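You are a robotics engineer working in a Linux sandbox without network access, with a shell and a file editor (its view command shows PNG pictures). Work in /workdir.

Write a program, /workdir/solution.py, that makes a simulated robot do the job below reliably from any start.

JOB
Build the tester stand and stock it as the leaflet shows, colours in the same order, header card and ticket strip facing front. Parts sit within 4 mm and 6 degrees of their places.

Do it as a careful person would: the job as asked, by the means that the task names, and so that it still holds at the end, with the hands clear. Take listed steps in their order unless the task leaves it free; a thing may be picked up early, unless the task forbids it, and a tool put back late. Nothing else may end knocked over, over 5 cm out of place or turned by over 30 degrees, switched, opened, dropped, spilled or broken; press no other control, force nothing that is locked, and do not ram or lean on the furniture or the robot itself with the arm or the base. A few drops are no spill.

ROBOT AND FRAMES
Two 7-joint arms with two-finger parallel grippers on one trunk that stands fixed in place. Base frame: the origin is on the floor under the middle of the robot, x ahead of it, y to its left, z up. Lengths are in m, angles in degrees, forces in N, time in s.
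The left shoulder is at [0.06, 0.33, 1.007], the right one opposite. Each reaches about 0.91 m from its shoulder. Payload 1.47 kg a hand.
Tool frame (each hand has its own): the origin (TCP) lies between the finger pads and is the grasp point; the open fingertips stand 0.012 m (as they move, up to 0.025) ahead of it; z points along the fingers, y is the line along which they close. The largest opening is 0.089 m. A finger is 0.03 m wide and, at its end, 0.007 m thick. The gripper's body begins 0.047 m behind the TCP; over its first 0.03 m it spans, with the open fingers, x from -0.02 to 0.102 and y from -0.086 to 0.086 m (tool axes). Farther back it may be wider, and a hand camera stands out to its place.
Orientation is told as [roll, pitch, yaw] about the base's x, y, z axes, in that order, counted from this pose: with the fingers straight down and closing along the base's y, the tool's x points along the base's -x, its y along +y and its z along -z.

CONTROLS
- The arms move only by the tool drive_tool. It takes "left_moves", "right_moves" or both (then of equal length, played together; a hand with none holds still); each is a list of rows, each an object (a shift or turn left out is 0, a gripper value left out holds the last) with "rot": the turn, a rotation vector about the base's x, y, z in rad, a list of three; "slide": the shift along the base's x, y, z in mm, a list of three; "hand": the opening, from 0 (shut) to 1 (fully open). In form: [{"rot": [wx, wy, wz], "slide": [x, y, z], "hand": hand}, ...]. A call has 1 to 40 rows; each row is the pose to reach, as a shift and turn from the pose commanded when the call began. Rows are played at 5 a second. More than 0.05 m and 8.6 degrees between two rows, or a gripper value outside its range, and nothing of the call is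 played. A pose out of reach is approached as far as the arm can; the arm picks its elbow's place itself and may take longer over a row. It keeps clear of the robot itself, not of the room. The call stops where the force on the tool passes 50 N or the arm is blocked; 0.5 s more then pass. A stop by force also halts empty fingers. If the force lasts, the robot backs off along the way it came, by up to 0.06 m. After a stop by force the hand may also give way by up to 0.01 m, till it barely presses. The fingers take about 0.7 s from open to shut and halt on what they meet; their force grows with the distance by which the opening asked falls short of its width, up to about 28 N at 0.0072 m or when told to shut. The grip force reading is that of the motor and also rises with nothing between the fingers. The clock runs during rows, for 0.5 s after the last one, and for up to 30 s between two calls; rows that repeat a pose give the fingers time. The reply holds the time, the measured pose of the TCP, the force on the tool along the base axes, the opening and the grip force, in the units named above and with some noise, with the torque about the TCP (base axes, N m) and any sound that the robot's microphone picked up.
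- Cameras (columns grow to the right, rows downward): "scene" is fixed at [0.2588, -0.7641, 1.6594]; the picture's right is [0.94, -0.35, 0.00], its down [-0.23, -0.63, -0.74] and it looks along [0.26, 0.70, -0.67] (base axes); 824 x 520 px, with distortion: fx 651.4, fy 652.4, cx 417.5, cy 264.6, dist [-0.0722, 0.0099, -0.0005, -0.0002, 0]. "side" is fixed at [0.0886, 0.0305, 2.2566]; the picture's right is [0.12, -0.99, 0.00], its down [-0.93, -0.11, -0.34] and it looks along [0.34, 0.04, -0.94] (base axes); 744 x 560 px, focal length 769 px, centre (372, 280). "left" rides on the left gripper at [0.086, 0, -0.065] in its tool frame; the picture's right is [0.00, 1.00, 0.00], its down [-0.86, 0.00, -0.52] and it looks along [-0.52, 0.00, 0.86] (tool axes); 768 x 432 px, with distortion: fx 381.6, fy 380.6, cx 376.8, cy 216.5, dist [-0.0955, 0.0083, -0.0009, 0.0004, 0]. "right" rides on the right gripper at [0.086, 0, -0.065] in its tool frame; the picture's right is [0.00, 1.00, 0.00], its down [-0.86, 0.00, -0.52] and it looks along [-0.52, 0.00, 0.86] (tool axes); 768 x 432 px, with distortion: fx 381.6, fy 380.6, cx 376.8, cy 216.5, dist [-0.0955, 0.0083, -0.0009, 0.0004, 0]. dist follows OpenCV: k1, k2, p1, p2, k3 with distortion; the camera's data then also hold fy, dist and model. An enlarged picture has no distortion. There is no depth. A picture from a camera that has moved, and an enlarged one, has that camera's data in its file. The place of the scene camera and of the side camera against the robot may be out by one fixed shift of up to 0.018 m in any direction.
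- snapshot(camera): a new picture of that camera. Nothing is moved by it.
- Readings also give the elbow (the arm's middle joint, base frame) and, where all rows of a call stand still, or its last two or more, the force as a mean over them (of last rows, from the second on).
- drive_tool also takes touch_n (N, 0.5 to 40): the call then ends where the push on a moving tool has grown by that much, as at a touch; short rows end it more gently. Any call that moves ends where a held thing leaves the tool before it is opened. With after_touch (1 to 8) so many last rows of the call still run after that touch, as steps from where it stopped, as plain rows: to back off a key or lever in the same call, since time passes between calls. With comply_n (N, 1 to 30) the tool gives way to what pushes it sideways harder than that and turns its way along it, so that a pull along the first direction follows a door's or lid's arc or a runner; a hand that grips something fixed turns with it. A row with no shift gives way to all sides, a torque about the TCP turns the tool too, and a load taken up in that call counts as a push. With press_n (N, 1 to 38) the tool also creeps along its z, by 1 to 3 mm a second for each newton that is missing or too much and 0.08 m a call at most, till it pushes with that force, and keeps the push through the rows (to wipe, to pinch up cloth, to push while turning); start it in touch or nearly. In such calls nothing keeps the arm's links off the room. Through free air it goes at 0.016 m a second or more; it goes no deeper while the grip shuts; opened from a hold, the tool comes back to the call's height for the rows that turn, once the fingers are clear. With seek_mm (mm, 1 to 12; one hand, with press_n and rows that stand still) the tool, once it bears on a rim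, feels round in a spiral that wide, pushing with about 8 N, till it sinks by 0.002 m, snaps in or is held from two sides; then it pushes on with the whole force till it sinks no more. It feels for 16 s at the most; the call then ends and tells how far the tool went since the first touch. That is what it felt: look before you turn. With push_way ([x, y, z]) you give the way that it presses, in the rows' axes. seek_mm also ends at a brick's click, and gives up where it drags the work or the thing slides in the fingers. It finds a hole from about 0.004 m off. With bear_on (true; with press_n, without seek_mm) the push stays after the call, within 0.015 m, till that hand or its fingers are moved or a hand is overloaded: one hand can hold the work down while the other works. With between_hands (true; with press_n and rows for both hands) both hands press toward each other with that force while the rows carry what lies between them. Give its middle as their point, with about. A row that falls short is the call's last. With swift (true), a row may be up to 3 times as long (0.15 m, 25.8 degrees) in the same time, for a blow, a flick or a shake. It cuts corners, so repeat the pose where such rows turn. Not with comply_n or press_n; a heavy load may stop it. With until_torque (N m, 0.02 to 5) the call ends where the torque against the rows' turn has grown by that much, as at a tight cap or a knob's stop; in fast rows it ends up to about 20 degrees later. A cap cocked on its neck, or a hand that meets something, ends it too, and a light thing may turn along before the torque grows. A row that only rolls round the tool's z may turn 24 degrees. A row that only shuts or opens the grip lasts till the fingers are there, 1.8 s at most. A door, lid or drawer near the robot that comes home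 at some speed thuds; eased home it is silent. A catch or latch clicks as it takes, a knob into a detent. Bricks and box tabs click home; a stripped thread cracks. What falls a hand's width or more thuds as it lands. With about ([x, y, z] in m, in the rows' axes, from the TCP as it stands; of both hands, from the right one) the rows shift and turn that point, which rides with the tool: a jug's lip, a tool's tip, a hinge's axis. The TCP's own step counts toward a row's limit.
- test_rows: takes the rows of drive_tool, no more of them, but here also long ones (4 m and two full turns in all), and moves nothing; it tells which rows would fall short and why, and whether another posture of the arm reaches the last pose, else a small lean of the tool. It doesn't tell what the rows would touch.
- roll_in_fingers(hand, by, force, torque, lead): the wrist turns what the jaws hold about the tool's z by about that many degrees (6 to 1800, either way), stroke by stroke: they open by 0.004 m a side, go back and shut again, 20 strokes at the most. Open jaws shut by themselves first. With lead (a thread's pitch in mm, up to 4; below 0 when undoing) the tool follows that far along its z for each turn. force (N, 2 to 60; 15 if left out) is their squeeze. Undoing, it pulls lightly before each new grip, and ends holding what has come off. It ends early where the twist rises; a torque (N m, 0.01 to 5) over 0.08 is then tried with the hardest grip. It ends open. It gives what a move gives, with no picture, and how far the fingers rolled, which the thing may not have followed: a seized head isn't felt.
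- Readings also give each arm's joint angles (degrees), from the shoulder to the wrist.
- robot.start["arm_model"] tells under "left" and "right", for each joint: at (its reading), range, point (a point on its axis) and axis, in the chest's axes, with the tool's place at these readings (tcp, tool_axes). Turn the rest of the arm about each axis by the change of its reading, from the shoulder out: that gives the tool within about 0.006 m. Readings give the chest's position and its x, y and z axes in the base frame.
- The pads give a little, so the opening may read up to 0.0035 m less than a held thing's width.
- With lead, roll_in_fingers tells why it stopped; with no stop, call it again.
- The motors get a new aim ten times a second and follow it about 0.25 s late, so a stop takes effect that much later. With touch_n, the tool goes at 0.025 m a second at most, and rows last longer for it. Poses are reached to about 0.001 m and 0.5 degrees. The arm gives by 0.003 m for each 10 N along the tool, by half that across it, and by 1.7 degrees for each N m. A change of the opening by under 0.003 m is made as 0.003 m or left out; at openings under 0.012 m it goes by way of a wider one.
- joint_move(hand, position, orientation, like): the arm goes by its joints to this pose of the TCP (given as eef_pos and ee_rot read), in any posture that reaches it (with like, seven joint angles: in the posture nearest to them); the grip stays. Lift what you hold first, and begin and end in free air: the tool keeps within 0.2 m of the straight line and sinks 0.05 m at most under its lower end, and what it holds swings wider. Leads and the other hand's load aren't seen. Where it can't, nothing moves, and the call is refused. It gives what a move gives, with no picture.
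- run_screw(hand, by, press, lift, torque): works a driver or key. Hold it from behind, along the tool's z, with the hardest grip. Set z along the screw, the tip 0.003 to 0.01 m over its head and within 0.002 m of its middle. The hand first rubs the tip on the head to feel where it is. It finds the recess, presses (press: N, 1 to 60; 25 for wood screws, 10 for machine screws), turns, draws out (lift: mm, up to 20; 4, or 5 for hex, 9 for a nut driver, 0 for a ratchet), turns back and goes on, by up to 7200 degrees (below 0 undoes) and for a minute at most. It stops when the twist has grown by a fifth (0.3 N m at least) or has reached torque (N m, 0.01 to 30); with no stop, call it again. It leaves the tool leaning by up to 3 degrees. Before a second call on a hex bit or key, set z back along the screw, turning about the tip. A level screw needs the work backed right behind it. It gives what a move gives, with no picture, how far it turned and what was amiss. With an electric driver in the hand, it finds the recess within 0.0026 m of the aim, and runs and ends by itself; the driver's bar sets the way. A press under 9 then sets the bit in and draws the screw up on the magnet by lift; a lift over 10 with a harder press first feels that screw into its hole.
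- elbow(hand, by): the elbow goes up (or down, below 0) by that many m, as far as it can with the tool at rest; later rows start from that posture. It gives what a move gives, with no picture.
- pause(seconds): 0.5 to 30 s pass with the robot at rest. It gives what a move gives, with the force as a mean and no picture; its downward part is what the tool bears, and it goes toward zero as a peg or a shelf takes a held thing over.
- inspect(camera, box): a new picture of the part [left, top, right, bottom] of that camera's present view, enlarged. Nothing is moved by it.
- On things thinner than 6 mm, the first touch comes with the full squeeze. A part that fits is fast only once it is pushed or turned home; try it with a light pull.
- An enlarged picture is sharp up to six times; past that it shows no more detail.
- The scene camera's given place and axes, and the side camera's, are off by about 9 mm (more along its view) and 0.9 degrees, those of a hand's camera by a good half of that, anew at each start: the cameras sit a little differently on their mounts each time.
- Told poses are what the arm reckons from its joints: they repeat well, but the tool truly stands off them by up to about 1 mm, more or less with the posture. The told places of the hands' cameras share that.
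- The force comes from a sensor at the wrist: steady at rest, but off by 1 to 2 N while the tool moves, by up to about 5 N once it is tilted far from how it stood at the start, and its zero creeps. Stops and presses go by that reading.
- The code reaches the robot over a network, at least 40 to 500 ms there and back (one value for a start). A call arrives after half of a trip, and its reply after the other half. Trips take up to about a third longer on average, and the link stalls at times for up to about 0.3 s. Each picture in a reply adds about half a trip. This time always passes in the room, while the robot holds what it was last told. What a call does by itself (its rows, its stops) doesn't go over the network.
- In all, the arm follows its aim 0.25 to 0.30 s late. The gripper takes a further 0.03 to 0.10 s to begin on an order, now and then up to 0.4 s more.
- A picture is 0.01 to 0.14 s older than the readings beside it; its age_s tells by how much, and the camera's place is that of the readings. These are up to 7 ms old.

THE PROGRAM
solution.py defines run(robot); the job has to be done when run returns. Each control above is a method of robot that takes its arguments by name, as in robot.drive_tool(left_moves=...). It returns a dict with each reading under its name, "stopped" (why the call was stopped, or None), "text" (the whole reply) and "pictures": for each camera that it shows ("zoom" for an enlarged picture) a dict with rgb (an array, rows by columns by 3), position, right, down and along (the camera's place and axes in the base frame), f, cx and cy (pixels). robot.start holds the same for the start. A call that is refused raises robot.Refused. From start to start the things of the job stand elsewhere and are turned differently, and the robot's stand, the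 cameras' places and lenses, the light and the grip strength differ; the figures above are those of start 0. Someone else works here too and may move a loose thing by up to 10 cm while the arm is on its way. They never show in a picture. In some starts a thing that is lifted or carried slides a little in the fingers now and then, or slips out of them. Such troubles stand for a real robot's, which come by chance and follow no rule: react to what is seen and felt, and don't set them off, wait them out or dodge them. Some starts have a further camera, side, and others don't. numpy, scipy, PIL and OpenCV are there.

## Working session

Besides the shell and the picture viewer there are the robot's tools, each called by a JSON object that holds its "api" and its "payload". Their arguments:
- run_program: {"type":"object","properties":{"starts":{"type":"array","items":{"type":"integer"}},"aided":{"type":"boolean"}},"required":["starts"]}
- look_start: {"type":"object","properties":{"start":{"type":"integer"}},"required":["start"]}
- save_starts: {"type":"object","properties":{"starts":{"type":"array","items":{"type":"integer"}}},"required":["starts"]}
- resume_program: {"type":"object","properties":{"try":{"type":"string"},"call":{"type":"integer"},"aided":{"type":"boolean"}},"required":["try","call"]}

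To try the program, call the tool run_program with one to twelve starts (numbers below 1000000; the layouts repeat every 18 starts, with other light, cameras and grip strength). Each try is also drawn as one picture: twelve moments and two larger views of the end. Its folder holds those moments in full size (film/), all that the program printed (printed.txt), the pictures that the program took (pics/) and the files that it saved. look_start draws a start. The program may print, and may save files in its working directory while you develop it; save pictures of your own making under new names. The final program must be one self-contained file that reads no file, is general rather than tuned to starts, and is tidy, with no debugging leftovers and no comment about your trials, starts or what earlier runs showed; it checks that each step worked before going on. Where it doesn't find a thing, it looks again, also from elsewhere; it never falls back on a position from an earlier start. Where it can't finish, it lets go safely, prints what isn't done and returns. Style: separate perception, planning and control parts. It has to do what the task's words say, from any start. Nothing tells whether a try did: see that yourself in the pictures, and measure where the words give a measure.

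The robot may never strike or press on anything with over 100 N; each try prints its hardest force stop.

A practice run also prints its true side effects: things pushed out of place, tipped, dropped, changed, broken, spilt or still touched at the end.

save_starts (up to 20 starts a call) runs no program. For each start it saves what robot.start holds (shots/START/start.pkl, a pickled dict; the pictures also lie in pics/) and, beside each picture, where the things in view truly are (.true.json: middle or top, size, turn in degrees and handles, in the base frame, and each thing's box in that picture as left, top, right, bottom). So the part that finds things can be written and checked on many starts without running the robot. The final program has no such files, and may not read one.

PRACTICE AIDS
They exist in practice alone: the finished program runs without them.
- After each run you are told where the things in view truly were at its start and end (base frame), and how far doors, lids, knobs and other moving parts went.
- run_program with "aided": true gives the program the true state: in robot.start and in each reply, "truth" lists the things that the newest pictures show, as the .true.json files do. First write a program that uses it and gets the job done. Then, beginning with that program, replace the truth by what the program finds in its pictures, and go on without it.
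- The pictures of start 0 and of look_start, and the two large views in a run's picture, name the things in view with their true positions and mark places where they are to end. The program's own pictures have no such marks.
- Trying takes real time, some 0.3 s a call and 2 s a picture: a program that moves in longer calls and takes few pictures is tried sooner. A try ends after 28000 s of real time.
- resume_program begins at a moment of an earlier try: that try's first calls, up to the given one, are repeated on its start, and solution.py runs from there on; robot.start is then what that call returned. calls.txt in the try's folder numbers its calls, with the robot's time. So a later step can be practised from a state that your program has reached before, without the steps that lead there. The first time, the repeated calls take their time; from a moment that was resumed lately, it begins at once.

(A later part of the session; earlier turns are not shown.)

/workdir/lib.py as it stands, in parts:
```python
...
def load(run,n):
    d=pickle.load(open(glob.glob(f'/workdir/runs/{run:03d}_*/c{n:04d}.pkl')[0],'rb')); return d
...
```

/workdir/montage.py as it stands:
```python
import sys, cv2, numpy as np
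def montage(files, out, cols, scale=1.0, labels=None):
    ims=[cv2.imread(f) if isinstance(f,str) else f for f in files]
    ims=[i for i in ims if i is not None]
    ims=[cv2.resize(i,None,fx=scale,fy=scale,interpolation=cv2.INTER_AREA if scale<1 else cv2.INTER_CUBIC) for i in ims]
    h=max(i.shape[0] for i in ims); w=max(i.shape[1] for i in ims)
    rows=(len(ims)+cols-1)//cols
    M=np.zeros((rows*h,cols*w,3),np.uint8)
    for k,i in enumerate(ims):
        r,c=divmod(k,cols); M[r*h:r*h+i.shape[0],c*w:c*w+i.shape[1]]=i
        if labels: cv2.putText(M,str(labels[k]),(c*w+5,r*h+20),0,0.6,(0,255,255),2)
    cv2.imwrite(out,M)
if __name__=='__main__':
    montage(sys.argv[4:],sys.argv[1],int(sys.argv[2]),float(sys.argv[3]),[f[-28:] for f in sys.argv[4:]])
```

```bash
cd /workdir && cat src/39_measure.py; cat lib.py; cat devhook.py
```

```text
def fit_mounts(scene, views_by_arm, rise, parts, reaches):
    """Fit the mounts of the hands' cameras, the plinth (whose height may be out by rise) and these parts.
    Returns the share of the plinth's edges that match."""
    freedoms = [Freedom(views, 6, 1) for views in views_by_arm]
    freedoms += [Freedom([part], (4, 4, 0.2), (0.3, 0.3, 2)) for part in parts]
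    freedoms += [Freedom([scene.plinth], (10, 10, rise), (0, 0, 4))]
    return fit(sum(views_by_arm, []), [scene.plinth, *parts], freedoms, scene.obstacles(), reaches)["plinth"]


def calibrate(scene, views_by_arm, level_known):
    """Fit the mounts on the plinth alone, from several guesses of its height unless that is known.
    Returns whether the views then agree on it."""
    views, start, results = sum(views_by_arm, []), scene.plinth.pose, []
    for guess in [0] if level_known else range(-18, 19, 9):
        scene.plinth.pose = shift(z=guess) @ start
        for view in views:
            view.pose = view.told
        share = fit_mounts(scene, views_by_arm, 0 if level_known else 10, (), (20, 14, 9, 5, 3, 1.5))
        results.append((share, scene.plinth.pose, [view.pose for view in views]))
    share, scene.plinth.pose, poses = max(results, key=lambda result: result[0])
    for view, pose in zip(views, poses):
        view.pose = pose
    return share > 0.4


def leanings(part):
    """The part's pose and, for a plate that stands on edge, the same leaning either way."""
    if not part.shape.stands_on_edge or not stands_up(part):
        return [part.pose]
    foot = np.eye(3)[part.shape.sizes[:2].argmax()]
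    return [part.pose @ turn(foot, lean) for lean in (0, 4, -4, 8, -8)]


def tippings(body):
    """The pose of a fallen body, and the same tipped either way about the axis that pictures show least."""
    axis = body.pose[:3, 1] if body.shape.barrels else body.pose[:3, body.shape.sizes.argmax()]
    return [twisted(body.pose, 0, np.radians(angle) * axis, body.middle()) for angle in (0, 14, -14, 28, -28)]


def confirm(scene, part, views, least=STILL_THERE):
    """Fit a part, or the plinth, close to where it is thought to be. Returns whether it was seen there."""
    rise, tip = (0, 0) if part is scene.plinth else (0.3 if len(views) == 1 else 1.5, 0.7)
    search = Search(views, scene.obstacles(part))
    pose, merit = search.polish(part, leanings(part), (4, 4, rise), (tip, tip, 3), (6, 3, 1.5), enough=1.1)
    if merit > least:
        part.pose = pose
    return merit > least


def stood_on_rest(scene, part, pose, search):
    """The best fit, with its merit, of a part that stands near this pose at one of the heights that it can."""
    poses = [shift(z=scene.table + height - pose[2, 3]) @ pose for height in part.rests]
    return search.polish(part, poses, (4, 4, 0.2), (0.5, 0.5, 4), (7, 4, 2))


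def fitted_in_place(scene, part, search):
    """The best fit, with its merit, of a part that rests in its guides."""
    return search.polish(part, leanings(part.at(scene.place_of(part))), (1, 1, 0), 1.5, (3, 1.5, 1))


def seek(scene, part, search, area, fallen):
    """Look for a part that stands in the area or, if it may have fallen, lies there in any way.
    Only in its own place can it be sunk into the plinth."""
    def weighed(pose, merit, bonus=0.0):
        sunk = 0.0 if pose is None else -part.at(pose).gap_to([scene.plinth], 0)
        return pose, merit + bonus - 0.05 * max(sunk - 2, 0)

    pose, merit = search.find(part, UPRIGHT, (scene.table, scene.table + max(part.rests) + 2), area)
    if merit > FOUND:
        pose, merit = stood_on_rest(scene, part, pose, search)
    if fallen:
        seated, seated_merit = fitted_in_place(scene, part, search)
        options = [weighed(pose, merit, 0.08), (seated, seated_merit + 0.08)]
        for wobble, highest in ((0, 22), (10, 90), (10, 40), (10, 60)):
            if wobble == 0 or max(merit for _, merit in options) < 1.15:
                pose, merit = search.find(part, UPRIGHT + part.falls, (scene.table, scene.table + highest), area, wobble)
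                if merit > FOUND:
                    tipped = tippings(part.at(levelled(part.shape, pose)))
                    options += [weighed(pose, merit, -0.003 * wobble),
                                weighed(*search.polish(part, tipped, 6, (8, 8, 4), (12, 7, 4, 2, 1.5)))]
        pose, merit = max(options, key=lambda option: option[1])
    if merit > FOUND:
        part.pose = levelled(part.shape, pose)
        search.explain(part)


def levelled(shape, pose):
    """The pose, or one that looks the same: a round part is spun till its y axis lies level,
    and a plain block or shelf counts as the right way up."""
    if shape.barrels and tilt_of(pose) > 3:
        across = unit(np.cross(Z, pose[:3, 2]))
        return frame(np.stack([np.cross(across, pose[:3, 2]), across, pose[:3, 2]], 1), pose[:3, 3])
    if shape.sizes.argmin() == 2 and tilt_of(pose) > 90:
        return pose @ half_turns(shape, True)[2]
    return pose


def seek_lost(scene, views, area=TABLE_AREA, fallen=False):
    """Look for all lost parts, the big ones first."""
    search = Search(views, scene.obstacles())
    for part in sorted(scene.lost(), key=lambda part: -part.shape.radius):
        seek(scene, part, search, area, fallen)


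def seek_stand(scene, views):
    """Find the plinth, with whatever is built on it, where it was or elsewhere. Returns whether it was seen."""
    search, plinth = Search(views, scene.obstacles(*scene.stand())), scene.plinth
    places = [plinth.pose] + search.candidates(plinth.shape, UPRIGHT, (scene.table, scene.table), TABLE_AREA, 0)
    best, best_share = plinth.pose, 0.0
    for pose, angle in itertools.product(places, (0, 180)):
        if best_share < 0.7:
            scene.shift_stand(pose @ turn(Z, angle))
            freedom = Freedom(scene.stand(), (8, 8, 0), (0, 0, 4), anchor=plinth.pose)
            share = np.mean(list(fit(views, scene.framework(), [freedom], scene.obstacles(), (12, 7, 4, 2)).values()))
            if share > best_share:
                best, best_share = plinth.pose, share
    scene.shift_stand(best if best_share > 0.35 else places[0])
    return best_share > 0.35


def refit_tray(scene, tray, views):
    """Follow a tray that may have been pushed a little."""
    options = [(0.5, tray.pose)]
    for push in itertools.product((0, -12, 12), repeat=2):
        moved = tray.at(tray.pose @ shift(*push))
        share = fit(views, [moved], [Freedom([moved], (8, 8, 0), (0, 0, 4))], scene.obstacles(), (12, 7, 4, 2))[tray.name]
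        options.append((share - 0.004 * distance(moved.pose, tray.pose), moved.pose))
    tray.pose = max(options, key=lambda option: option[0])[1]


def squared_up(in_hand, hold, reach):
    """A part's pose in the tool's frame, centred between the fingers and flat against them:
    it can only have slid or swung in their plane. reach is where they press on it."""
    slip = shift(z=-reach) @ in_hand @ hold @ shift(z=reach)
    swing = np.degrees(np.arctan2(slip[0, 2], slip[2, 2]))
    return shift(slip[0, 3], 0, slip[2, 3] + reach) @ turn(Y, swing) @ shift(z=-reach) @ inverse(hold)


def seek_in_hand(scene, part, views, pads):
    """Find a part that may have slid or swung between the pads (the tool's pose at their middle).
    The farther it would have moved, the better the pictures have to bear that out."""
    slips = np.array(list(itertools.product(np.arange(-18, 19, 3), np.arange(-6, 22, 3), np.arange(-30, 31, 2))), float)
    motions = turned(slips[:, 2:] * Y)
    motions[:, [0, 2], 3] = slips[:, :2]
    search = Search(views, scene.obstacles(part))
    sunk = [pads @ shift(z=by) @ inverse(pads) @ part.pose for by in (0, 5, 10)]

    def settle(pose):
        moved = part.at(pose)
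        freedoms = [Freedom([moved], (4, 0.3, 4), (0.25, 3, 0.2), anchor=pads)]
        share = fit(views, [moved], freedoms, search.known, (5, 3, 1.5))[part.name]
        slip = inverse(pads) @ moved.pose @ inverse(part.pose) @ pads
        doubt = 0.006 * (abs(slip[0, 3]) + tilt_of(slip)) + 0.002 * abs(slip[2, 3])
        return share + 0.5 * search.likeness(part.shape, moved.pose[None])[0] - doubt, moved.pose

    poses = sunk + list(search.leaders(part.shape, pads @ motions @ inverse(pads) @ part.pose, 4, 5))
    part.pose = max(map(settle, poses), key=lambda option: option[0])[1]


def refit_stand(scene, views, reaches, part=None, pads=None):
    """Fit the stand and a part that is carried to it; pads is the tool's pose at their middle.
    Returns the shares of the edges that match, by name."""
    stand = scene.stand()
    freedoms = [Freedom(stand, (5, 5, 0), (0, 0, 2), anchor=scene.plinth.pose)]
    freedoms += [Freedom([views[0]], 0.5, 0.1)] + [Freedom([view], 1.5, 0.3) for view in views[1:]]
    if part is not None:
        freedoms += [Freedom([scene.named(name)], (0.3, 0.3, 0.1), 0.2) for name, _ in part.anchors]
        freedoms += [Freedom([part], (5, 0.3, 5), (0.25, 5, 0.2), anchor=pads)]
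    return fit(views, stand + [part] * (part is not None), freedoms, scene.things(), reaches)


def settled(scene, part, views, least):
    """Fit a part that rests in its guides. Returns whether it was seen there."""
    pose, merit = fitted_in_place(scene, part, Search(views, scene.obstacles(part)))
    part.pose = pose if merit > least else scene.place_of(part)
    return merit > least


def lean_in_slot(scene, strip, view):
    """How far back the ticket strip's top is from where it would be upright; None if the strip is not seen.
    In a view steeply down on its face, the gold from the slot's rim to the top edge widens as it leans back."""
    (length, _, height), step = strip.shape.sizes, 0.1
    rim = scene.place_of(strip) @ shift(z=SLOT_DEPTH)
    ys, xs = np.meshgrid(np.arange(-9, 17, step), np.arange(-0.36 * length, 0.36 * length, 2))
    points = carry(rim, np.stack([xs, ys, 0 * xs], -1))
    pixels, eye = view.project(points), carry(inverse(rim), view.eye)
    seen = (view.within(pixels) & unhidden(view.eye, points.reshape(-1, 3), view.blockers).reshape(xs.shape)).all(1)
    if seen.sum() < 5:
        return None
    gold = np.median(np.log(sample(view.rgb, pixels[seen]) + 8) @ CUES["gold"], 0)
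    ground, peak = np.percentile(gold, (10, 100))
    if peak - ground < 0.3:
        return None
    edges = np.flatnonzero(np.diff(gold > (ground + peak) / 2, prepend=False, append=False))
    top_on_rim = step * (edges[1::2] - edges[::2]).max() - SLOT_WIDTH / 2
    return top_on_rim + (eye[1] - top_on_rim) * (height - SLOT_DEPTH) / eye[2] - SLOT_WIDTH / 2


def ink_on(part, view, others):
    """For the face of a plate that the view shows: whether it is the front, the share of it that
    is print, and how high on the plate that lies (0 to 1)."""
    length, thickness, height = part.shape.sizes
    front = carry(inverse(part.pose), view.eye)[1] < 0
    xs, zs = np.meshgrid(np.arange(-0.36 * length, 0.36 * length, 0.5), np.arange(3, height - 3, 0.5))
    points = carry(part.pose, np.stack([xs, np.full(xs.shape, thickness / (-2 if front else 2)), zs], -1))
    pixels = view.project(points)
    seen = view.within(pixels) & unhidden(view.eye, points.reshape(-1, 3), others + view.blockers, 3).reshape(xs.shape)
    level = np.log(cv2.GaussianBlur(sample(view.rgb, pixels).mean(2), (0, 0), 1.2) + 8)
    ground = cv2.medianBlur(np.uint8(45 * level), 51) / 45
    ink = seen & (np.abs(level - ground) > 0.25)
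    return front, ink.sum() / max(seen.sum(), 1), zs[ink].mean() / height if ink.any() else 0.5


"""offline: exec the source parts"""
import glob,pickle,sys,os
for _f in sorted(glob.glob('/workdir/src/*.py')):
    exec(compile(open(_f).read(),_f,'exec'))
np.set_printoptions(precision=2,suppress=True,linewidth=160)
def overlay(view,bodies,others=(),s=2,reach=3,gain=1.3,box=None):
    im=(255*(view.rgb[...,::-1]/255)**(1/gain)).astype(np.uint8)
    im=cv2.resize(im,None,fx=s,fy=s,interpolation=cv2.INTER_CUBIC)
    for b in bodies:
        P,n,c=visible_edges(view,b,list(bodies)+list(others))
        if not len(P): continue
        off=find_edges(view,P,n,c,reach); uv=(view.project(P)+.5)*s-.5
        for q,o in zip(uv,off):
            col=(255,0,255) if np.isnan(o) else (0,255,0) if abs(o)<.5 else (0,255,255) if abs(o)<1 else (0,0,255)
            cv2.circle(im,(int(q[0]*16),int(q[1]*16)),14,col,-1,cv2.LINE_AA,4)
    if box: im=im[int(box[1]*s):int(box[3]*s),int(box[0]*s):int(box[2]*s)]
    return im
from montage import montage
def load(run,n):
    d=pickle.load(open(glob.glob(f'/workdir/runs/{run:03d}_*/c{n:04d}.pkl')[0],'rb')); return d
def toolof(rd,side): return frame(Rotation.from_euler('xyz',rd[side+'_ee_rot'],degrees=True).as_matrix()@FINGERS_DOWN,1000*np.array(rd[side+'_eef_pos']))
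def loadview(run,n,side=None,mount=None):
    d=load(run,n); name,pic=next(iter(d['pictures'].items())); rd=d['readings']
    if side is None: side=min(('left','right'),key=lambda s:np.linalg.norm(np.array(rd[s+'_eef_pos'])-pic['position']))
    v=View(pic,(d['mount'][side] if mount is None else mount) if name in('left','right','zoom') else np.eye(4)); v.side=side; v.data=d; v.tool=toolof(rd,side)
    v.blockers=[Body(s+' hand',gripper_shape(1000*rd[s+'_width']),toolof(rd,s)) for s in('left','right')]
    return v
def calls(run): return sorted(int(f[-8:-4]) for f in glob.glob(f'/workdir/runs/{run:03d}_*/c[0-9]*.pkl'))
def bgr(v): return v.rgb[...,::-1].astype(np.uint8).copy()
def rundir(run,start): return f'/workdir/runs/{run:03d}_start{start}'
def views_of(run,start,mount=None):
    out=[]
    for f in sorted(glob.glob(rundir(run,start)+'/c[0-9]*.pkl')):
        out.append(view_from(f,mount))
    return out
def view_from(f,mount=None):
    d=pickle.load(open(f,'rb')); name,pic=next(iter(d['pictures'].items())); rd=d['readings']
    side=min(('left','right'),key=lambda s:np.linalg.norm(np.array(rd[s+'_eef_pos'])-pic['position']))
    v=View(pic,(d['mount'][side] if mount is None else mount[side])); v.side=side; v.data=d; v.tool=toolof(rd,side); v.n=int(f[-8:-4])
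    v.blockers=[Body(s+' hand',gripper_shape(1000*rd[s+'_width']),toolof(rd,s)) for s in('left','right')]
    return v
def true_bodies(start):
    import json
    T={}
    for f in glob.glob(f'/workdir/shots/{start%18}/pics/*.true.json'):
        for t in json.load(open(f))['things']: T[(t['name'],round(t['centre'][1],2))]=t
    out=[]
    for (n,_),t in T.items():
        c=1000*np.array(t['centre']); pose=flat(c[0],c[1],1000*t['foot_top_z'][0],t['yaw'])
        if 'plinth' in n: b=Body('plinth',plinth_shape(),pose)
        elif 'side' in n: b=Body('side%d'%len(out),side_shape(),pose@turn(Z,-90))
        elif 'riser' in n: b=Body('riser',block_shape(180,34,33,'wood',20),pose)
        elif 'small' in n: b=Body('low shelf',shelf_shape(21.7),pose)
        elif 'large' in n: b=Body('high shelf',shelf_shape(28),pose)
        elif 'header' in n: b=Body('header',header_shape(),pose)
        elif 'strip' in n: b=Body('strip',block_shape(120,4,32,'gold',12),pose)
        elif 'bottle' in n: b=Body(n.split()[0]+' bottle',bottle_shape(n.split()[0]),pose)
        else: b=Body(n.split()[0]+' balm',balm_shape(n.split()[0]),pose)
        out.append(b)
    return out
def meta(run,start):
    out=[]
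    with open(rundir(run,start)+'/meta.pkl','rb') as f:
        while True:
            try: out.append(pickle.load(f))
            except Exception: break
    return out
def picfiles(run,start): return [f for f in sorted(glob.glob(rundir(run,start)+'/pics/*.png'),key=lambda f:int(os.path.basename(f).split('_')[0])) if not os.path.basename(f).startswith('000_')]
def scene_at(rec):
    st=rec['state']; sc=Scene(); sc.parts=parts_in_order(COLOURS)
    for b in [sc.plinth]+sc.parts: b.pose=st['poses'].get(b.name)
    sc.built=[sc.named(n) for n in st['built']]
    for n,p in st['fixtures'].items(): sc.fixtures[n]=Body(n,{'parts tray':parts_tray_shape,'stock tray':stock_tray_shape,'leaflet':leaflet_shape}[n](),p)
    return sc
def view_at(run,start,n,M=None):
    M=M or meta(run,start); rec=[r for r in M if r['n']==n][0]; st=rec['state']; rd=rec['readings']; side=rec['side']
    rgb=cv2.imread(picfiles(run,start)[rec['k']])[...,::-1]
    v=View(dict(rec['picture'],rgb=rgb),st['mount'].get(side,np.eye(4)),st['white'].get(side)); v.rec=rec; v.side=side; v.n=n
    if side in('left','right'): v.tool=toolof(rd,side)
    v.blockers=[Body(s+' hand',gripper_shape(round(1000*rd[s+'_width'])),toolof(rd,s)) for s in('left','right')]
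    return v
def show(run,start,ns,out='view/a.png',cols=2,over=True,s=1):
    M=meta(run,start); ims=[]
    for n in ns:
        v=view_at(run,start,n,M); later=[r for r in M if r['n']>n and 'k' not in r]; sc=scene_at(later[0] if later else v.rec)
        im=overlay(v,sc.things(),s=s) if over else bgr(v)
        if im.shape[0]>500*s: im=cv2.resize(im,None,fx=500*s/im.shape[0],fy=500*s/im.shape[0],interpolation=cv2.INTER_AREA)
        ims.append(im)
    montage(ims,out,cols,1.0,ns)
def regauge(run,start,n,name,reaches=(3,1.5,1),M=None):
    """n: number of the second picture of a gauge"""
    M=M or meta(run,start); V=[view_at(run,start,k,M) for k in (n-1,n)]; sc=scene_at(V[0].rec); part=sc.named(name)
    held=V[0].rec['state']['held'][V[0].side]
    sh=refit_stand(sc,V,reaches,part,V[0].tool@shift(z=PAD_MIDDLE) if held else None)
    return sc,part,V,sh
def crop(v,part,things,pad=25,h=480,over=True):
    px=v.project(part.corners()); lo=np.clip(px.min(0)-pad,0,v.size); hi=np.clip(px.max(0)+pad,0,v.size); s=h/(hi[1]-lo[1])
    s=min(s,760/(hi[0]-lo[0]))
    return overlay(v,things if over else [],s=s,box=(*lo,*hi),gain=1.2)
# appended to development builds only
import pickle as _pk, os as _os, time as _tm, traceback as _tb
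_LOG=open('log.txt','w'); _RAW=open('raw.txt','w'); _META=open('meta.pkl','wb')
def log(*a): print('[%d]'%_count[0],*a,file=_LOG,flush=True)
np.set_printoptions(precision=2,suppress=True,linewidth=170)
def keep(name,obj): _pk.dump(obj,open(name+'.pkl','wb'))
_call=Rig.call; _count=[0]; _job=[None]; _truth={}; _npic=[0]
def _state():
    j=_job[0]
    if j is None: return None
    s=j.scene
    return dict(poses={b.name:b.pose for b in [s.plinth]+s.parts},built=[p.name for p in s.built],fixtures={n:b.pose for n,b in s.fixtures.items()},
                held={a.side:a.held and a.held.name for a in j.rig.arms},in_hand={a.side:a.in_hand for a in j.rig.arms},white={a.side:a.white for a in j.rig.arms},
                mount={a.side:a.mount for a in j.rig.arms},aim={a.side:a.aim for a in j.rig.arms})
def _logged(self,control,**kw):
    before=_state()
    r=_call(self,control,**kw); _count[0]+=1
    if control not in('snapshot','inspect'):
        print('#',_count[0],control,{k:(len(v),v[-1]) if k.endswith('moves') else v for k,v in kw.items()},file=_RAW); print(r['text'].split('truth')[0][:1500],file=_RAW,flush=True)
        extra=[l for l in r['text'].split('truth')[0].split('\n') if l and not l.startswith(('t:','left_','right_','chest','left joints','right joints','stopped in row')) or l.startswith('stopped in row') and 'as much as was asked' not in l]
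        extra=[l for l in extra if not l.startswith('stops so far')]
        if extra: log('   >>',' | '.join(extra)[:260])
    T=r.get('truth') or []
    if isinstance(T,dict): T=T.get('things',[])
    rec=dict(n=_count[0],control=control,state=before,readings={k:v for k,v in self.readings.items() if k not in('pictures','text','arm_model','truth')},truth=T)
    if r.get('pictures'):
        _truth['now']=T; rec['k']=_npic[0]; _npic[0]+=1; rec['side']=kw['camera']
        rec['picture']={k:v for k,v in next(iter(r['pictures'].values())).items() if k!='rgb'}
    _pk.dump(rec,_META); _META.flush()
    return r
Rig.call=_logged
_init=Job.__init__
def _init2(self,robot): _init(self,robot); _job[0]=self
Job.__init__=_init2
_TN={'plinth':'plinth','riser':'riser','left side':'stand side','right side':'stand side','low shelf':'small-hole','high shelf':'large-hole','ticket strip':'strip','header card':'header'}
def vs_truth(b):
    key=_TN.get(b.name) or b.name.replace(' bottle',' tester').replace(' balm',' lip')
    c=[t for t in _truth.get('now',[]) if key in t['name']]
    if not c or b.pose is None: return ''
    t=min(c,key=lambda t:np.linalg.norm(1000*np.array(t['centre'])-b.middle()))
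    return 'T[%.1f %.1f %.1f] t%s'%(*(b.middle()-1000*np.array(t['centre'])),t['tilt'])
def wrap_method(cls,name,before=None,after=None):
    f=getattr(cls,name)
    def g(self,*a,**k):
        if before: before(self,*a,**k)
        r=f(self,*a,**k)
        if after: after(self,r,*a,**k)
        return r
    setattr(cls,name,g)
def six(p): return '[%.1f %.1f %.1f|%.1f %.1f %.1f]'%(*p[:3,3],*np.degrees(Rotation.from_matrix(p[:3,:3]).as_rotvec()))
_last={}
def _gauged(L,r,arm,part,*a,**k):
    s=L.scene; ih=''; share=_last['sh'][part.name]
    if arm.held: ih='dh '+six(inverse(_last['ih'])@arm.in_hand)
    log('  gauge'+'*'*bool(k.get('thorough')),part.name,'off',six(inverse(s.place_of(part))@part.pose),'share %.2f/%.2f'%(share,_last['sh']['plinth']),ih,'ds %.1f'%distance(_last['pl'],s.plinth.pose),vs_truth(part),'w%.1f'%arm.opening)
def _pre(L,arm,*a,**k): _last['ih']=arm.in_hand; _last['pl']=L.scene.plinth.pose
wrap_method(Lookout,'gauge',_pre,_gauged)
wrap_method(Job,'pick',lambda j,p,*a,**k:log('PICK',p.name,None if p.pose is None else p.pose[:3,3].round(1),'t',j.rig.readings['t']))
wrap_method(Job,'seat',lambda j,a,p,*r,**k:log('SEAT',p.name,a.side,'w%.1f'%a.opening,'hand',six(a.in_hand)))
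wrap_method(Job,'recover',lambda j,s,n:log('RECOVER',s and s.name,n))
wrap_method(Job,'set_down',lambda j,a:log('SETDOWN',a.held.name))
wrap_method(Lookout,'revise',lambda L,p:log('  revise',np.round(p)))
wrap_method(Lookout,'search_table',lambda L:log('  search_table',[p.name for p in L.scene.lost()]))
wrap_method(Lookout,'note_mounts',None,lambda j,r,*a,**k:log('calibrated',[six(a.mount) for a in j.rig.arms],'table %.2f'%j.scene.table))
wrap_method(Lookout,'survey',None,lambda j,r:log('survey',[(p.name,None) for p in j.scene.parts if p.pose is None]))
wrap_method(Arm,'feel_to',None,lambda a,r,g,*x,**k:r and log('  touch',a.side,'short by',(a.pose[:3,3]-g[:3,3]).round(2),a.reading('wrist_force')))
wrap_method(Job,'line_up',None,lambda j,r,a,p,n:log('  lined',six(inverse(j.scene.place_of(p))@p.pose)))
wrap_method(Search,'polish',None,lambda s,r,*a,**k:_last.__setitem__('merit',r[1]))
wrap_method(Search,'find',None,lambda s,r,p,st,lv,*a,**k:_last.setdefault('finds',[]).append('%.2f'%r[1]))
def wrap_function(name,after,before=None):
    f=globals()[name]
    def g(*a,**k):
        b=before(*a,**k) if before else None
        r=f(*a,**k); after(r,b,*a,**k); return r
    globals()[name]=g
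wrap_function('confirm',lambda r,old,s,p,v,*a,**k:(len(v)==1 or not r) and log('  confirm',p.name,r,'m%.2f'%_last['merit'],six(inverse(old)@p.pose),vs_truth(p)),lambda s,p,*a,**k:p.pose)
wrap_function('seek',lambda r,b,s,p,se,ar,fallen:(fallen or p.pose is None) and log('  seek',p.name,_last['finds'],None if p.pose is None else '%s tilt %.0f yaw %.0f'%(p.middle().round(),tilt_of(p.pose),yaw_of(p.pose)),vs_truth(p)),lambda *a:_last.__setitem__('finds',[]))
wrap_function('seek_stand',lambda r,old,s,v:log('  stand',r,six(inverse(old)@s.plinth.pose),vs_truth(s.plinth)),lambda s,v:s.plinth.pose)
wrap_function('refit_stand',lambda r,b,*a,**k:_last.__setitem__('sh',r))
wrap_function('settled',lambda r,b,s,p,v,l:log('  settled',p.name,r,'m%.2f'%_last['merit'],'off',six(inverse(s.plinth.pose@p.seat)@p.pose),'home',s.is_home(p),vs_truth(p)))
wrap_method(Job,'right_up',lambda j,p:log('RIGHT_UP'))
wrap_function('lean_in_slot',lambda r,b,s,p,v:log('  LEAN',None if r is None else '%.1f'%r,'@%.0f'%np.degrees(np.arctan2(*(carry(inverse(s.place_of(p)@shift(z=12)),v.eye)[1:]*(-1,1)))),vs_truth(p)))
wrap_method(Job,'hand_over',lambda j,a:log('HAND_OVER',a.side,a.held.name,'w%.1f'%a.opening),lambda j,r,a:log('  handed','w%.1f'%r.opening,r.reading('wrist_force')))
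wrap_method(Lookout,'gauge_in_air',_pre,lambda L,r,a,p:log('  in air dh',six(inverse(_last['ih'])@a.in_hand),vs_truth(p),'lean %.0f'%tilt_of(p.pose),a.reading('joint angles'),L.rig.other(a).reading('joint angles')))
wrap_method(Job,'clasp',None,lambda j,r,a,p,g:lean_of(g.hold)>50 and log('  clasp','w%.1f'%a.opening,a.reading('wrist_force'),vs_truth(p)))
wrap_method(Job,'bring_plinth',None,lambda j,r:log('brought',_last.get('sh'),vs_truth(j.scene.plinth)))
wrap_method(Lookout,'faults',lambda j:log('FAULTS?'),lambda j,r:log('faults',[p.name for p in r]))
wrap_function('ink_on',lambda r,b,p,*a:log('  ink',p.name,r))
_Tinit=Trouble.__init__
def _T2(self,*a): _Tinit(self,*a); log('!! TROUBLE',*a)
Trouble.__init__=_T2
_run=run
def run(robot):
    try: _run(robot); log('END t',_job[0].rig.readings['t'],'cpu %.0f'%_tm.process_time(),'MB',__import__('resource').getrusage(0).ru_maxrss//1024)
    except Exception: log('CRASH',_tb.format_exc())
wrap_function('choose_grasp',lambda g,b,s,p,a:g and g.grip.cost>=10 and log('  GRASP',p.name,'w%.0f cost %.0f open %.0f lean %.0f'%(g.grip.width,g.grip.cost,g.opening,lean_of(g.pose@g.approach)),carry(g.approach,fingertip_reach(g.grip.width)*Z).round()))
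```

```bash
cd /workdir && awk '$1>=364 && $1<392' runs/037_start769665/calls.txt | tr '\n' ';'; python3 - <<'E'
import cv2,numpy as np
from montage import montage
d='runs/037_start769665/pics/'
ims=[cv2.imread(d+n) for n in ['371_right.png','375_right.png','385_right.png','387_right.png']]
montage(ims,'view/a.png',2,0.8,[371,375,385,387])
E
```

```text
364 647.9 s snapshot;365 649.9 s drive_tool;366 650.0 s snapshot;367 652.0 s drive_tool;368 652.2 s snapshot;369 654.2 s drive_tool;370 654.3 s snapshot;371 656.3 s drive_tool;372 656.4 s snapshot;373 659.5 s drive_tool;374 661.3 s drive_tool;375 662.6 s drive_tool;376 662.7 s snapshot;377 664.8 s drive_tool;378 664.9 s snapshot;379 666.9 s drive_tool;380 667.1 s snapshot;381 669.1 s drive_tool;382 669.3 s snapshot;383 671.3 s drive_tool;384 671.4 s snapshot;385 673.4 s drive_tool;386 673.6 s snapshot;387 675.0 s drive_tool;388 675.2 s snapshot;389 677.2 s drive_tool;390 677.4 s snapshot;391 679.5 s drive_tool;
```

View /workdir/view/a.png

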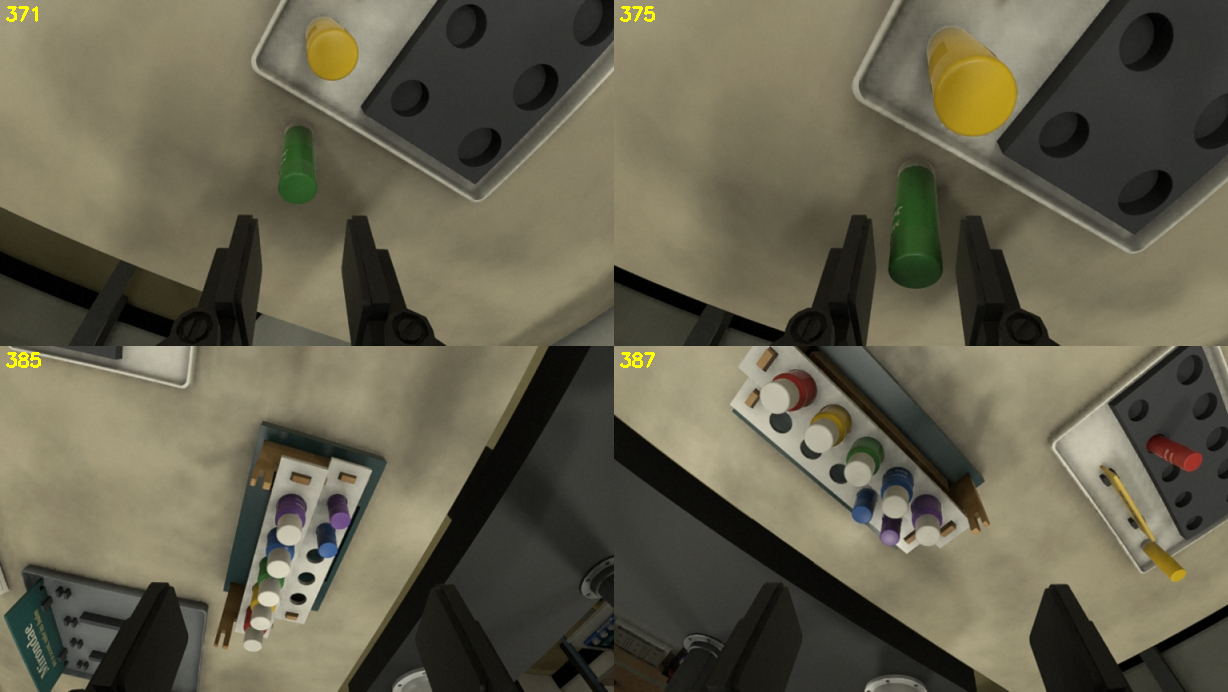

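```bash
cd /workdir && awk '$1>=329 && $1<364' runs/037_start769665/calls.txt | tr '\n' ';'; echo; for n in 375_right 385_right 387_right 389_right 392_left 394_left; do python3 -c "
import json,sys
d=json.load(open('runs/037_start769665/pics/$n.json')); print('$n',{k:d[k] for k in d if k in('position','t','age_s','along')})"; done; ls runs/037_start769665/pics | grep -v png | tail -3; cat src/25_parts.py
```

```text
329 585.3 s drive_tool;330 585.5 s snapshot;331 586.8 s drive_tool;332 588.9 s drive_tool;333 590.8 s drive_tool;334 590.9 s snapshot;335 592.2 s drive_tool;336 594.1 s drive_tool;337 597.4 s drive_tool;338 602.5 s drive_tool;339 604.9 s drive_tool;340 610.9 s drive_tool;341 612.0 s drive_tool;342 615.9 s drive_tool;343 616.0 s snapshot;344 620.2 s drive_tool;345 620.4 s snapshot;346 624.5 s drive_tool;347 624.7 s snapshot;348 631.7 s drive_tool;349 633.0 s drive_tool;350 633.2 s snapshot;351 635.2 s drive_tool;352 635.3 s snapshot;353 637.5 s drive_tool;354 637.7 s snapshot;355 639.7 s drive_tool;356 639.8 s snapshot;357 641.8 s drive_tool;358 642.0 s snapshot;359 644.0 s drive_tool;360 644.1 s snapshot;361 645.6 s drive_tool;362 645.7 s snapshot;363 647.7 s drive_tool;
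375_right {'position': [0.5503, -0.3066, 0.8802], 'along': [0.2686, -0.459, -0.8469], 'age_s': 0.045}
385_right {'position': [0.4474, -0.1628, 1.069], 'along': [-0.1354, 0.4979, -0.8565], 'age_s': 0.049}
387_right {'position': [0.5104, 0.0711, 1.069], 'along': [-0.3657, -0.3697, -0.8541], 'age_s': 0.031}
389_right {'position': [0.277, 0.0076, 1.0695], 'along': [0.4992, -0.1352, -0.8559], 'age_s': 0.036}
392_left {'position': [0.6253, 0.4209, 1.1854], 'along': [0.1552, -0.0044, -0.9879], 'age_s': 0.041}
394_left {'position': [0.6253, 0.2503, 1.185], 'along': [0.1554, -0.004, -0.9879], 'age_s': 0.032}
571_right.json
573_right.json
576_right.json
# Part frames: x along the stand (to the right as seen from its front), y to the back, z up from the foot.
COLOURS = ("red", "yellow", "green", "blue", "purple")
HOLES = np.arange(-2, 3) * 36.0
SIDE_X = 102.0
TRAY_RIM = 16.0
PAD_THICKNESS = 7.0
SLOT_DEPTH, SLOT_WIDTH = 12.0, 5.4
FULL_LEAN = 4.7  # how far the ticket strip's top goes aside when it tips in that slot
PARTS_TRAY_FRONT = -97.0
LEAFLET_DOT_HEIGHT, LEAFLET_DOT_PITCH = 52.0, 13.75
SIDE_OUTLINE = [(-56, 0), (56, 0), (56, 112), (51.4, 112), (51.4, 92), (46.8, 92), (46.8, 112), (40, 112), (40, 72),
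                (24, 72), (24, 84), (8, 84), (8, 72), (-8, 72), (-8, 38), (-24, 38), (-24, 50), (-40, 50), (-40, 38),
                (-56, 38)]


def rectangle(half, front, back, z=0):
    return [(-half, front, z), (half, front, z), (half, back, z), (-half, back, z)]


def block_shape(length, depth, height, colour, pitch, rounding=0.0):
    """Rounded edges make the ends look shorter by so much."""
    shape, x, y = Shape(colour), length / 2, depth / 2
    shape.painted_box((-x, -y, 0), (x, y, height), pitch)
    shape.prism(rectangle(x - rounding, -y, y), height * Z)
    return shape


def plinth_shape():
    shape = block_shape(240, 140, 18, "teal", 40)
    for x in (-SIDE_X, SIDE_X):
        shape.opening((x - 3.6, x + 3.6), (-50.6, 62.6), 18, 12)
    shape.opening((-60.8, 60.8), (-60 - SLOT_WIDTH / 2, -60 + SLOT_WIDTH / 2), 18, SLOT_DEPTH)
    shape.opening((-90.8, 90.8), (4.2, 39.8), 18, 6)
    return shape


def side_shape():
    shape = Shape("wood")
    shape.prism([(-3, y, z) for y, z in SIDE_OUTLINE], 6 * X)
    for (front, back), (low, high) in (((-56, -8), (0, 38)), ((-40, -24), (38, 50)), ((-8, 56), (0, 72)),
                                       ((8, 24), (72, 84)), ((40, 56), (72, 112))):
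        shape.painted_box((-3, front, low), (3, back, high), 20)
    return shape


def shelf_shape(hole):
    shape = Shape("white")
    shape.box((-116, -21, 0), (116, 21, 6))
    shape.prism(rectangle(116, -21, 21), 6 * Z)
    for z, face in ((6, Z), (0, -Z)):
        rails = [(x, y, z) for x in spots(-116, 116, 22) for y in (-17, 17)]
        webs = [(x + sign * (hole / 2 + 2), 0, z) for x in HOLES for sign in (-1, 1)]
        shape.paint("white", rails + webs, 250 * face)
        for x in HOLES:
            shape.circle((x, 0, z), hole / 2, face, "white", 6)
    for x in (-SIDE_X, SIDE_X):
        shape.opening((x - 4.05, x + 4.05), (-8.85, 8.85), 6, 6)
    return shape


def header_shape():
    shape = Shape("teal")
    notches = [(x + dx, z) for x in (-SIDE_X, SIDE_X) for dx, z in ((-3.5, 0), (-3.5, 12), (3.5, 12), (3.5, 0))]
    shape.prism([(x, 2, z) for x, z in [(-116, 0)] + notches + [(116, 0), (116, 80), (-116, 80)]], -4 * Y)
    shape.painted_box((-116, -2, 0), (116, 2, 80), 26)
    return shape


def round_shape(colour, cylinders):
    """Cylinders on one another, each given as (radius, low, high, colour)."""
    shape = Shape(colour)
    for cylinder in cylinders:
        shape.cylinder(*cylinder)
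    for (radius, low, high, paint), face in ((cylinders[0], -Z), (cylinders[-1], Z)):
        shape.paint(paint, (high if face[2] > 0 else low) * Z + 0.6 * radius * ring(6), 0.52 * radius ** 2 * face)
    return shape


def bottle_shape(colour):
    shape = round_shape(colour, [(12.8, 0, 41, colour), (13.1, 41, 62, colour), (10, 67, 86, "white")])
    shape.circle(1.0 * Z, 12.9, -Z, colour)
    shape.band(10.2, 68.3, Z)
    shape.circle(86 * Z, 9.5, Z, "white")
    return shape


def balm_shape(colour):
    shape = round_shape(colour, [(10, 0, 8.5, "white"), (9.6, 8.5, 33, colour), (9.9, 33, 68, colour)])
    shape.circle(0 * Z, 9.65, -Z, "white")
    shape.band(9.7, 8.6, -Z)
    shape.circle(67.7 * Z, 9.7, Z, colour)
    return shape


def tray_shape(half, front, back, inserts):
    """A tray with its rim and with inserts, each given as (low corner, high corner)."""
    shape = Shape("dark")
    shape.box((-half, front, 0), (half, back, 4))
    for x in (-half, half - 3):
        shape.box((x, front, 0), (x + 3, back, TRAY_RIM))
    for y in (front, back - 3):
        shape.box((-half, y, 0), (half, y + 3, TRAY_RIM))
    for low, high in inserts:
        shape.box(low, high)
    return shape


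def parts_tray_shape():
    """Its origin lies under the middle of the low shelf."""
    bearers = [((x - 5, -29, 0), (x + 5, 103, 20)) for x in (-53, 53)]
    blocks = [(x, 126) for x in (-102, -30, 30, 102)] + [(x, 163) for x in (-74, 74)]
    holders = [((x - 8, y - 9, 0), (x + 8, y + 9, 20)) for x, y in blocks]
    outline = 137, PARTS_TRAY_FRONT - 1.5, 185
    shape = tray_shape(*outline, bearers + holders)
    shape.prism(rectangle(*outline), TRAY_RIM * Z)
    return shape


def stock_tray_shape():
    """Its origin lies under the middle of the ticket strip."""
    holders = [((x - 7.5, -7.5, 0), (x + 7.5, 7.5, 14)) for x in (-40, 40)]
    shape = tray_shape(130, -34, 156, holders + [((-118, 40, 0), (118, 140, 18))])
    shape.prism(rectangle(118, 40, 140, 4), 14 * Z)
    return shape


def leaflet_shape():
    """Its origin lies at the middle of the row of dots."""
    shape = Shape()
    shape.box((-370, -5, -60), (60, 10, 255), turn(X, -29))
    shape.colours.update(CUES)
    return shape


@lru_cache(maxsize=None)
def gripper_shape(opening):
    shape = Shape()
    tip = fingertip_reach(opening)
    half = opening / 2
    for sign in (-1, 1):
        side = turn(Z, 90 - 90 * sign)
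        shape.box((-15.5, half, tip - 41), (15.5, half + PAD_THICKNESS, tip), side)
        shape.box((-8, half + PAD_THICKNESS, tip - 41), (8, half + 14, tip - 9), side)
        shape.box((-14, min(half + 2, 30), -50), (14, half + 19, tip - 41), side)
        shape.box((-8, half + 10, -90), (8, np.interp(opening, (0, 22, 44, 89), (53, 64, 73, 87)), tip - 54), side)
    shape.box((-26, -54, -160), (26, 54, -47))
    shape.box((-48, -48, -290), (48, 48, -160))
    shape.box((-58, -30, -120), (-26, 30, -78))
    shape.box((26, -15, -115), (75, 15, -80))
    shape.box((72, -22, -105), (112, 22, -56))
    return shape


def fingertip_reach(opening):
    return np.interp(opening, (0, 22, 44, 66, 89), (24.5, 25, 23.3, 19.3, 12))


@dataclass(frozen=True)
class Grip:
    """A way to hold a part: the tool's pose in the part's frame, the part's thickness between the fingers,
    how much worse than the best way this is, and how far short the fingertips may stop on what it lies on."""

    hold: np.ndarray
    width: float
    cost: float
    slack: float = 0.0


def grips(tips, yaws, width, pitches=(0, 10, -10, 20, -20)):
    """Grips from above, for all of these points that the fingertips reach to and yaws (both best first)."""
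    return [Grip(tool_pose(tip, yaw, pitch) @ shift(z=-fingertip_reach(width)), width,
                 1.5 * (k > 0) + 0.5 * (k + rank) + abs(pitch) / 5)
            for (k, tip), (rank, yaw), pitch in itertools.product(enumerate(tips), enumerate(yaws), pitches)]


def lying_grips(points, depth, width, stances, yaws, slack, cost=10):
    """Grips on a part that lies in one of these stances; the fingertips reach this far below one of the points."""
    from_above = grips([(0, 0, 0)], yaws, width, (0, 10, -10, 20, -20, 35, -35))
    return [Grip(shift(*point) @ inverse(stance) @ shift(z=-depth) @ grip.hold, width, cost + k + 2 * grip.cost, slack)
            for (k, point), stance, grip in itertools.product(enumerate(points), stances, from_above)]


@dataclass(eq=False)
class Part(Body):
    """A body that goes on the stand.

    seat: its pose in the plinth's frame; poise: its pose, from there, when it is let go;
    entry: how far above that it meets its guides; anchors: (name, point in the plinth's frame) of the
    parts that guide it; turns: the yaws under which it stays the same; falls: the ways it can lie
    when it has fallen over, and rescues: the grips on it then; rests: the heights above the
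    table that it may stand at; tips: whether it can come to lean in its guides; stood: its pose when it
    last stood upright; tried: the grasps begun on it; misses: how often it caught on its guides."""

    name: str
    shape: Shape
    seat: np.ndarray
    entry: float
    grips: list
    turns: tuple = (0,)
    anchors: tuple = ()
    falls: tuple = ()
    rescues: tuple = ()
    rests: tuple = (0, 4)
    poise: np.ndarray = None
    printed: bool = False
    tips: bool = False
    pose: np.ndarray = None
    stood: np.ndarray = None
    tried: tuple = ()
    misses: int = 0


def parts_in_order(colours):
    """The leaflet's steps 2 to 6, with the stock's colours from left to right."""
    def on_sides(y, z):
        return ("left side", (-SIDE_X, y, z)), ("right side", (SIDE_X, y, z))

    def along(xs, zs):
        return [(x, 0, z) for z in zs for x in xs]

    ends, across, round_about = (0, 180), (90, 270), tuple(range(0, 360, 15))
    on_face, on_flank = (turn(X, -90), turn(X, 90)), (turn(Y, 90), turn(Y, -90))
    parts = [Part("riser", block_shape(180, 34, 33, "wood", 22, 0.6), shift(0, 22, 12), 6,
                  grips(along((0, 40, -40), (16, 24)), ends, 34), ends)]
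    side_grips = grips([(0, 14, 50)], across, 6) + grips([(0, -32, 22)], across, 6, (20, -20))
    side_rescues = (lying_grips([(0, -32, 25)], 4, 50, on_flank, across, 4)
                    + lying_grips([(0, 24, 62)], 4, 64, on_flank, ends, 4)
                    + lying_grips([(0, 48, 96)], 4, 16, on_flank, ends, 4))
    parts += [Part(name, side_shape(), shift(x, 6, 6), 12, side_grips, falls=on_flank, rescues=side_rescues)
              for name, x in (("right side", SIDE_X), ("left side", -SIDE_X))]
    parts += [Part(name, shelf_shape(hole), shift(0, y, z), 12, grips(along((0, 30, -30), (deep, 1)), ends, 42), ends,
                   on_sides(y, z + 12), rests=(0, 4, 20))
              for name, hole, y, z, deep in (("low shelf", 21.7, -26, 44, -5.5), ("high shelf", 28, 22, 78, -9))]
    stock, lying, makeshift = list(zip(colours, HOLES))[::-1], on_flank[:1], 25
    bottle_rescues = (lying_grips(along([0], (30, 18, 40)), 7, 26, lying, ends, 5)
                      + lying_grips(along([0], (6, -4)), 7, 26, lying, ends, 5, makeshift)
                      + lying_grips(along([0], (84, 91)), 6, 20, lying, ends, 4, makeshift)
                      + lying_grips([(0, y, 43) for y in (0, 3, -3, 7, -7)], 0, 86, lying, across, 5.5, 2 * makeshift))
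    parts += [Part(colour + " bottle", bottle_shape(colour), shift(x, 22, 45), 39, grips([(0, 0, 69)], ends, 20),
                   round_about, anchors=(("high shelf", (x, 22, 84)),), falls=on_face[:1], rescues=bottle_rescues,
                   rests=(0, 4, 6))
              for colour, x in stock]
    balm_rescues = (lying_grips(along([0], (22, 12)), 6, 19.5, lying, ends, 4)
                    + lying_grips(along([0], (0, 45, 58, 70)), 6, 19.5, lying, ends, 4, makeshift)
                    + lying_grips([(0, y, 34) for y in (0, 3, -3, 7, -7)], 0, 68, lying, across, 5.5, makeshift))
    clear_of_neighbour, clear_of_shelf = shift(z=5), shift(0, 0.5, 5.5) @ turn(X, 9)
    parts += [Part(colour + " balm", balm_shape(colour), shift(x, -26, 18), 27, grips([(0, 0, 51)], [90], 19.5),
                   round_about, anchors=(("low shelf", (x, -26, 50)),), falls=on_face[:1], rescues=balm_rescues,
                   rests=(0, 4, 6), poise=clear_of_neighbour)
              for colour, x in stock]
    parts += [Part("ticket strip", block_shape(120, 4, 32, "gold", 14, 0.4), shift(0, -60, 6), 6.8,
                   grips(along((0, 30, -30), [18]), ends, 4), falls=on_face[:1],
                   rescues=lying_grips(along((43, -43, 20, -20), [16]), 3, 32, on_face, ends, 4),
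                   poise=clear_of_shelf, printed=True, tips=True),
              Part("header card", header_shape(), shift(0, 55.1, 86), 32, grips(along((0, 35, -35), [58]), ends, 4),
                   anchors=on_sides(55.1, 118), falls=on_face[:1],
                   rescues=lying_grips(along((45, -45, 20, -20, 75, -75), [40]), 3, 80, on_face, ends, 4), printed=True)]
    return parts
```

```bash
cd /workdir && for d in runs/0[0-3]*_start*; do if grep -q "slipped" $d/printed.txt 2>/dev/null; then x=$(grep -c "exp\|DROP" $d/solution.py); echo "$(basename $d) drop=$(grep -c 'DROP' $d/solution.py) $(grep -o 'the [a-z]* [a-z]* slipped\|the riser slipped' $d/printed.txt | sed 's/the //; s/ slipped//' | tr '\n' ',') => $(tail -1 $d/printed.txt | cut -c1-70)"; fi; done; echo; for r in $(seq 10 37); do echo -n "$r:$(ls -d runs/$(printf %03d $r)_start* 2>/dev/null | wc -l) "; done
```

```text
019_start3 drop=0 low shelf, => The stand is built and stocked.
020_start2 drop=0 low shelf, => Not done: ticket strip, header card.
021_start7 drop=0 yellow bottle, => The stand is built and stocked.
023_start46 drop=0 ticket strip, => The stand is built and stocked.
023_start49 drop=0 high shelf, => The stand is built and stocked.
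024_start1 drop=1 ticket strip,ticket strip,ticket strip, => Not done: right side, low shelf, high shelf, purple bottle, blue bottl
024_start10 drop=1 ticket strip,ticket strip, => Not done: ticket strip.
026_start70 drop=0 ticket strip, => The stand is built and stocked.
028_start100 drop=0 purple bottle, => The stand is built and stocked.
028_start93 drop=0 ticket strip,ticket strip, => Not done: ticket strip, header card.
029_start93 drop=0 purple bottle,ticket strip, => The stand is built and stocked.
029_start97 drop=0 right side, => The stand is built and stocked.
030_start115 drop=0 high shelf, => The stand is built and stocked.
031_start125 drop=0 blue bottle,blue bottle,yellow bottle, => Not done: blue balm, green balm, yellow balm, red balm, ticket strip, 
033_start0 drop=1 purple bottle, => Not done: riser, right side, left side, low shelf, high shelf, purple 
037_start467552 drop=0 ticket strip, => The stand is built and stocked.
037_start633948 drop=0 blue bottle, => Not done: ticket strip, header card.
037_start769665 drop=0 green balm, => Not done: green balm, yellow balm, red balm, ticket strip, header card

10:1 11:1 12:2 13:10 14:4 15:1 16:2 17:3 18:6 19:4 20:8 21:8 22:6 23:10 24:8 25:6 26:12 27:8 28:12 29:8 30:8 31:8 32:4 33:4 34:3 35:3 36:8 37:9 
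```

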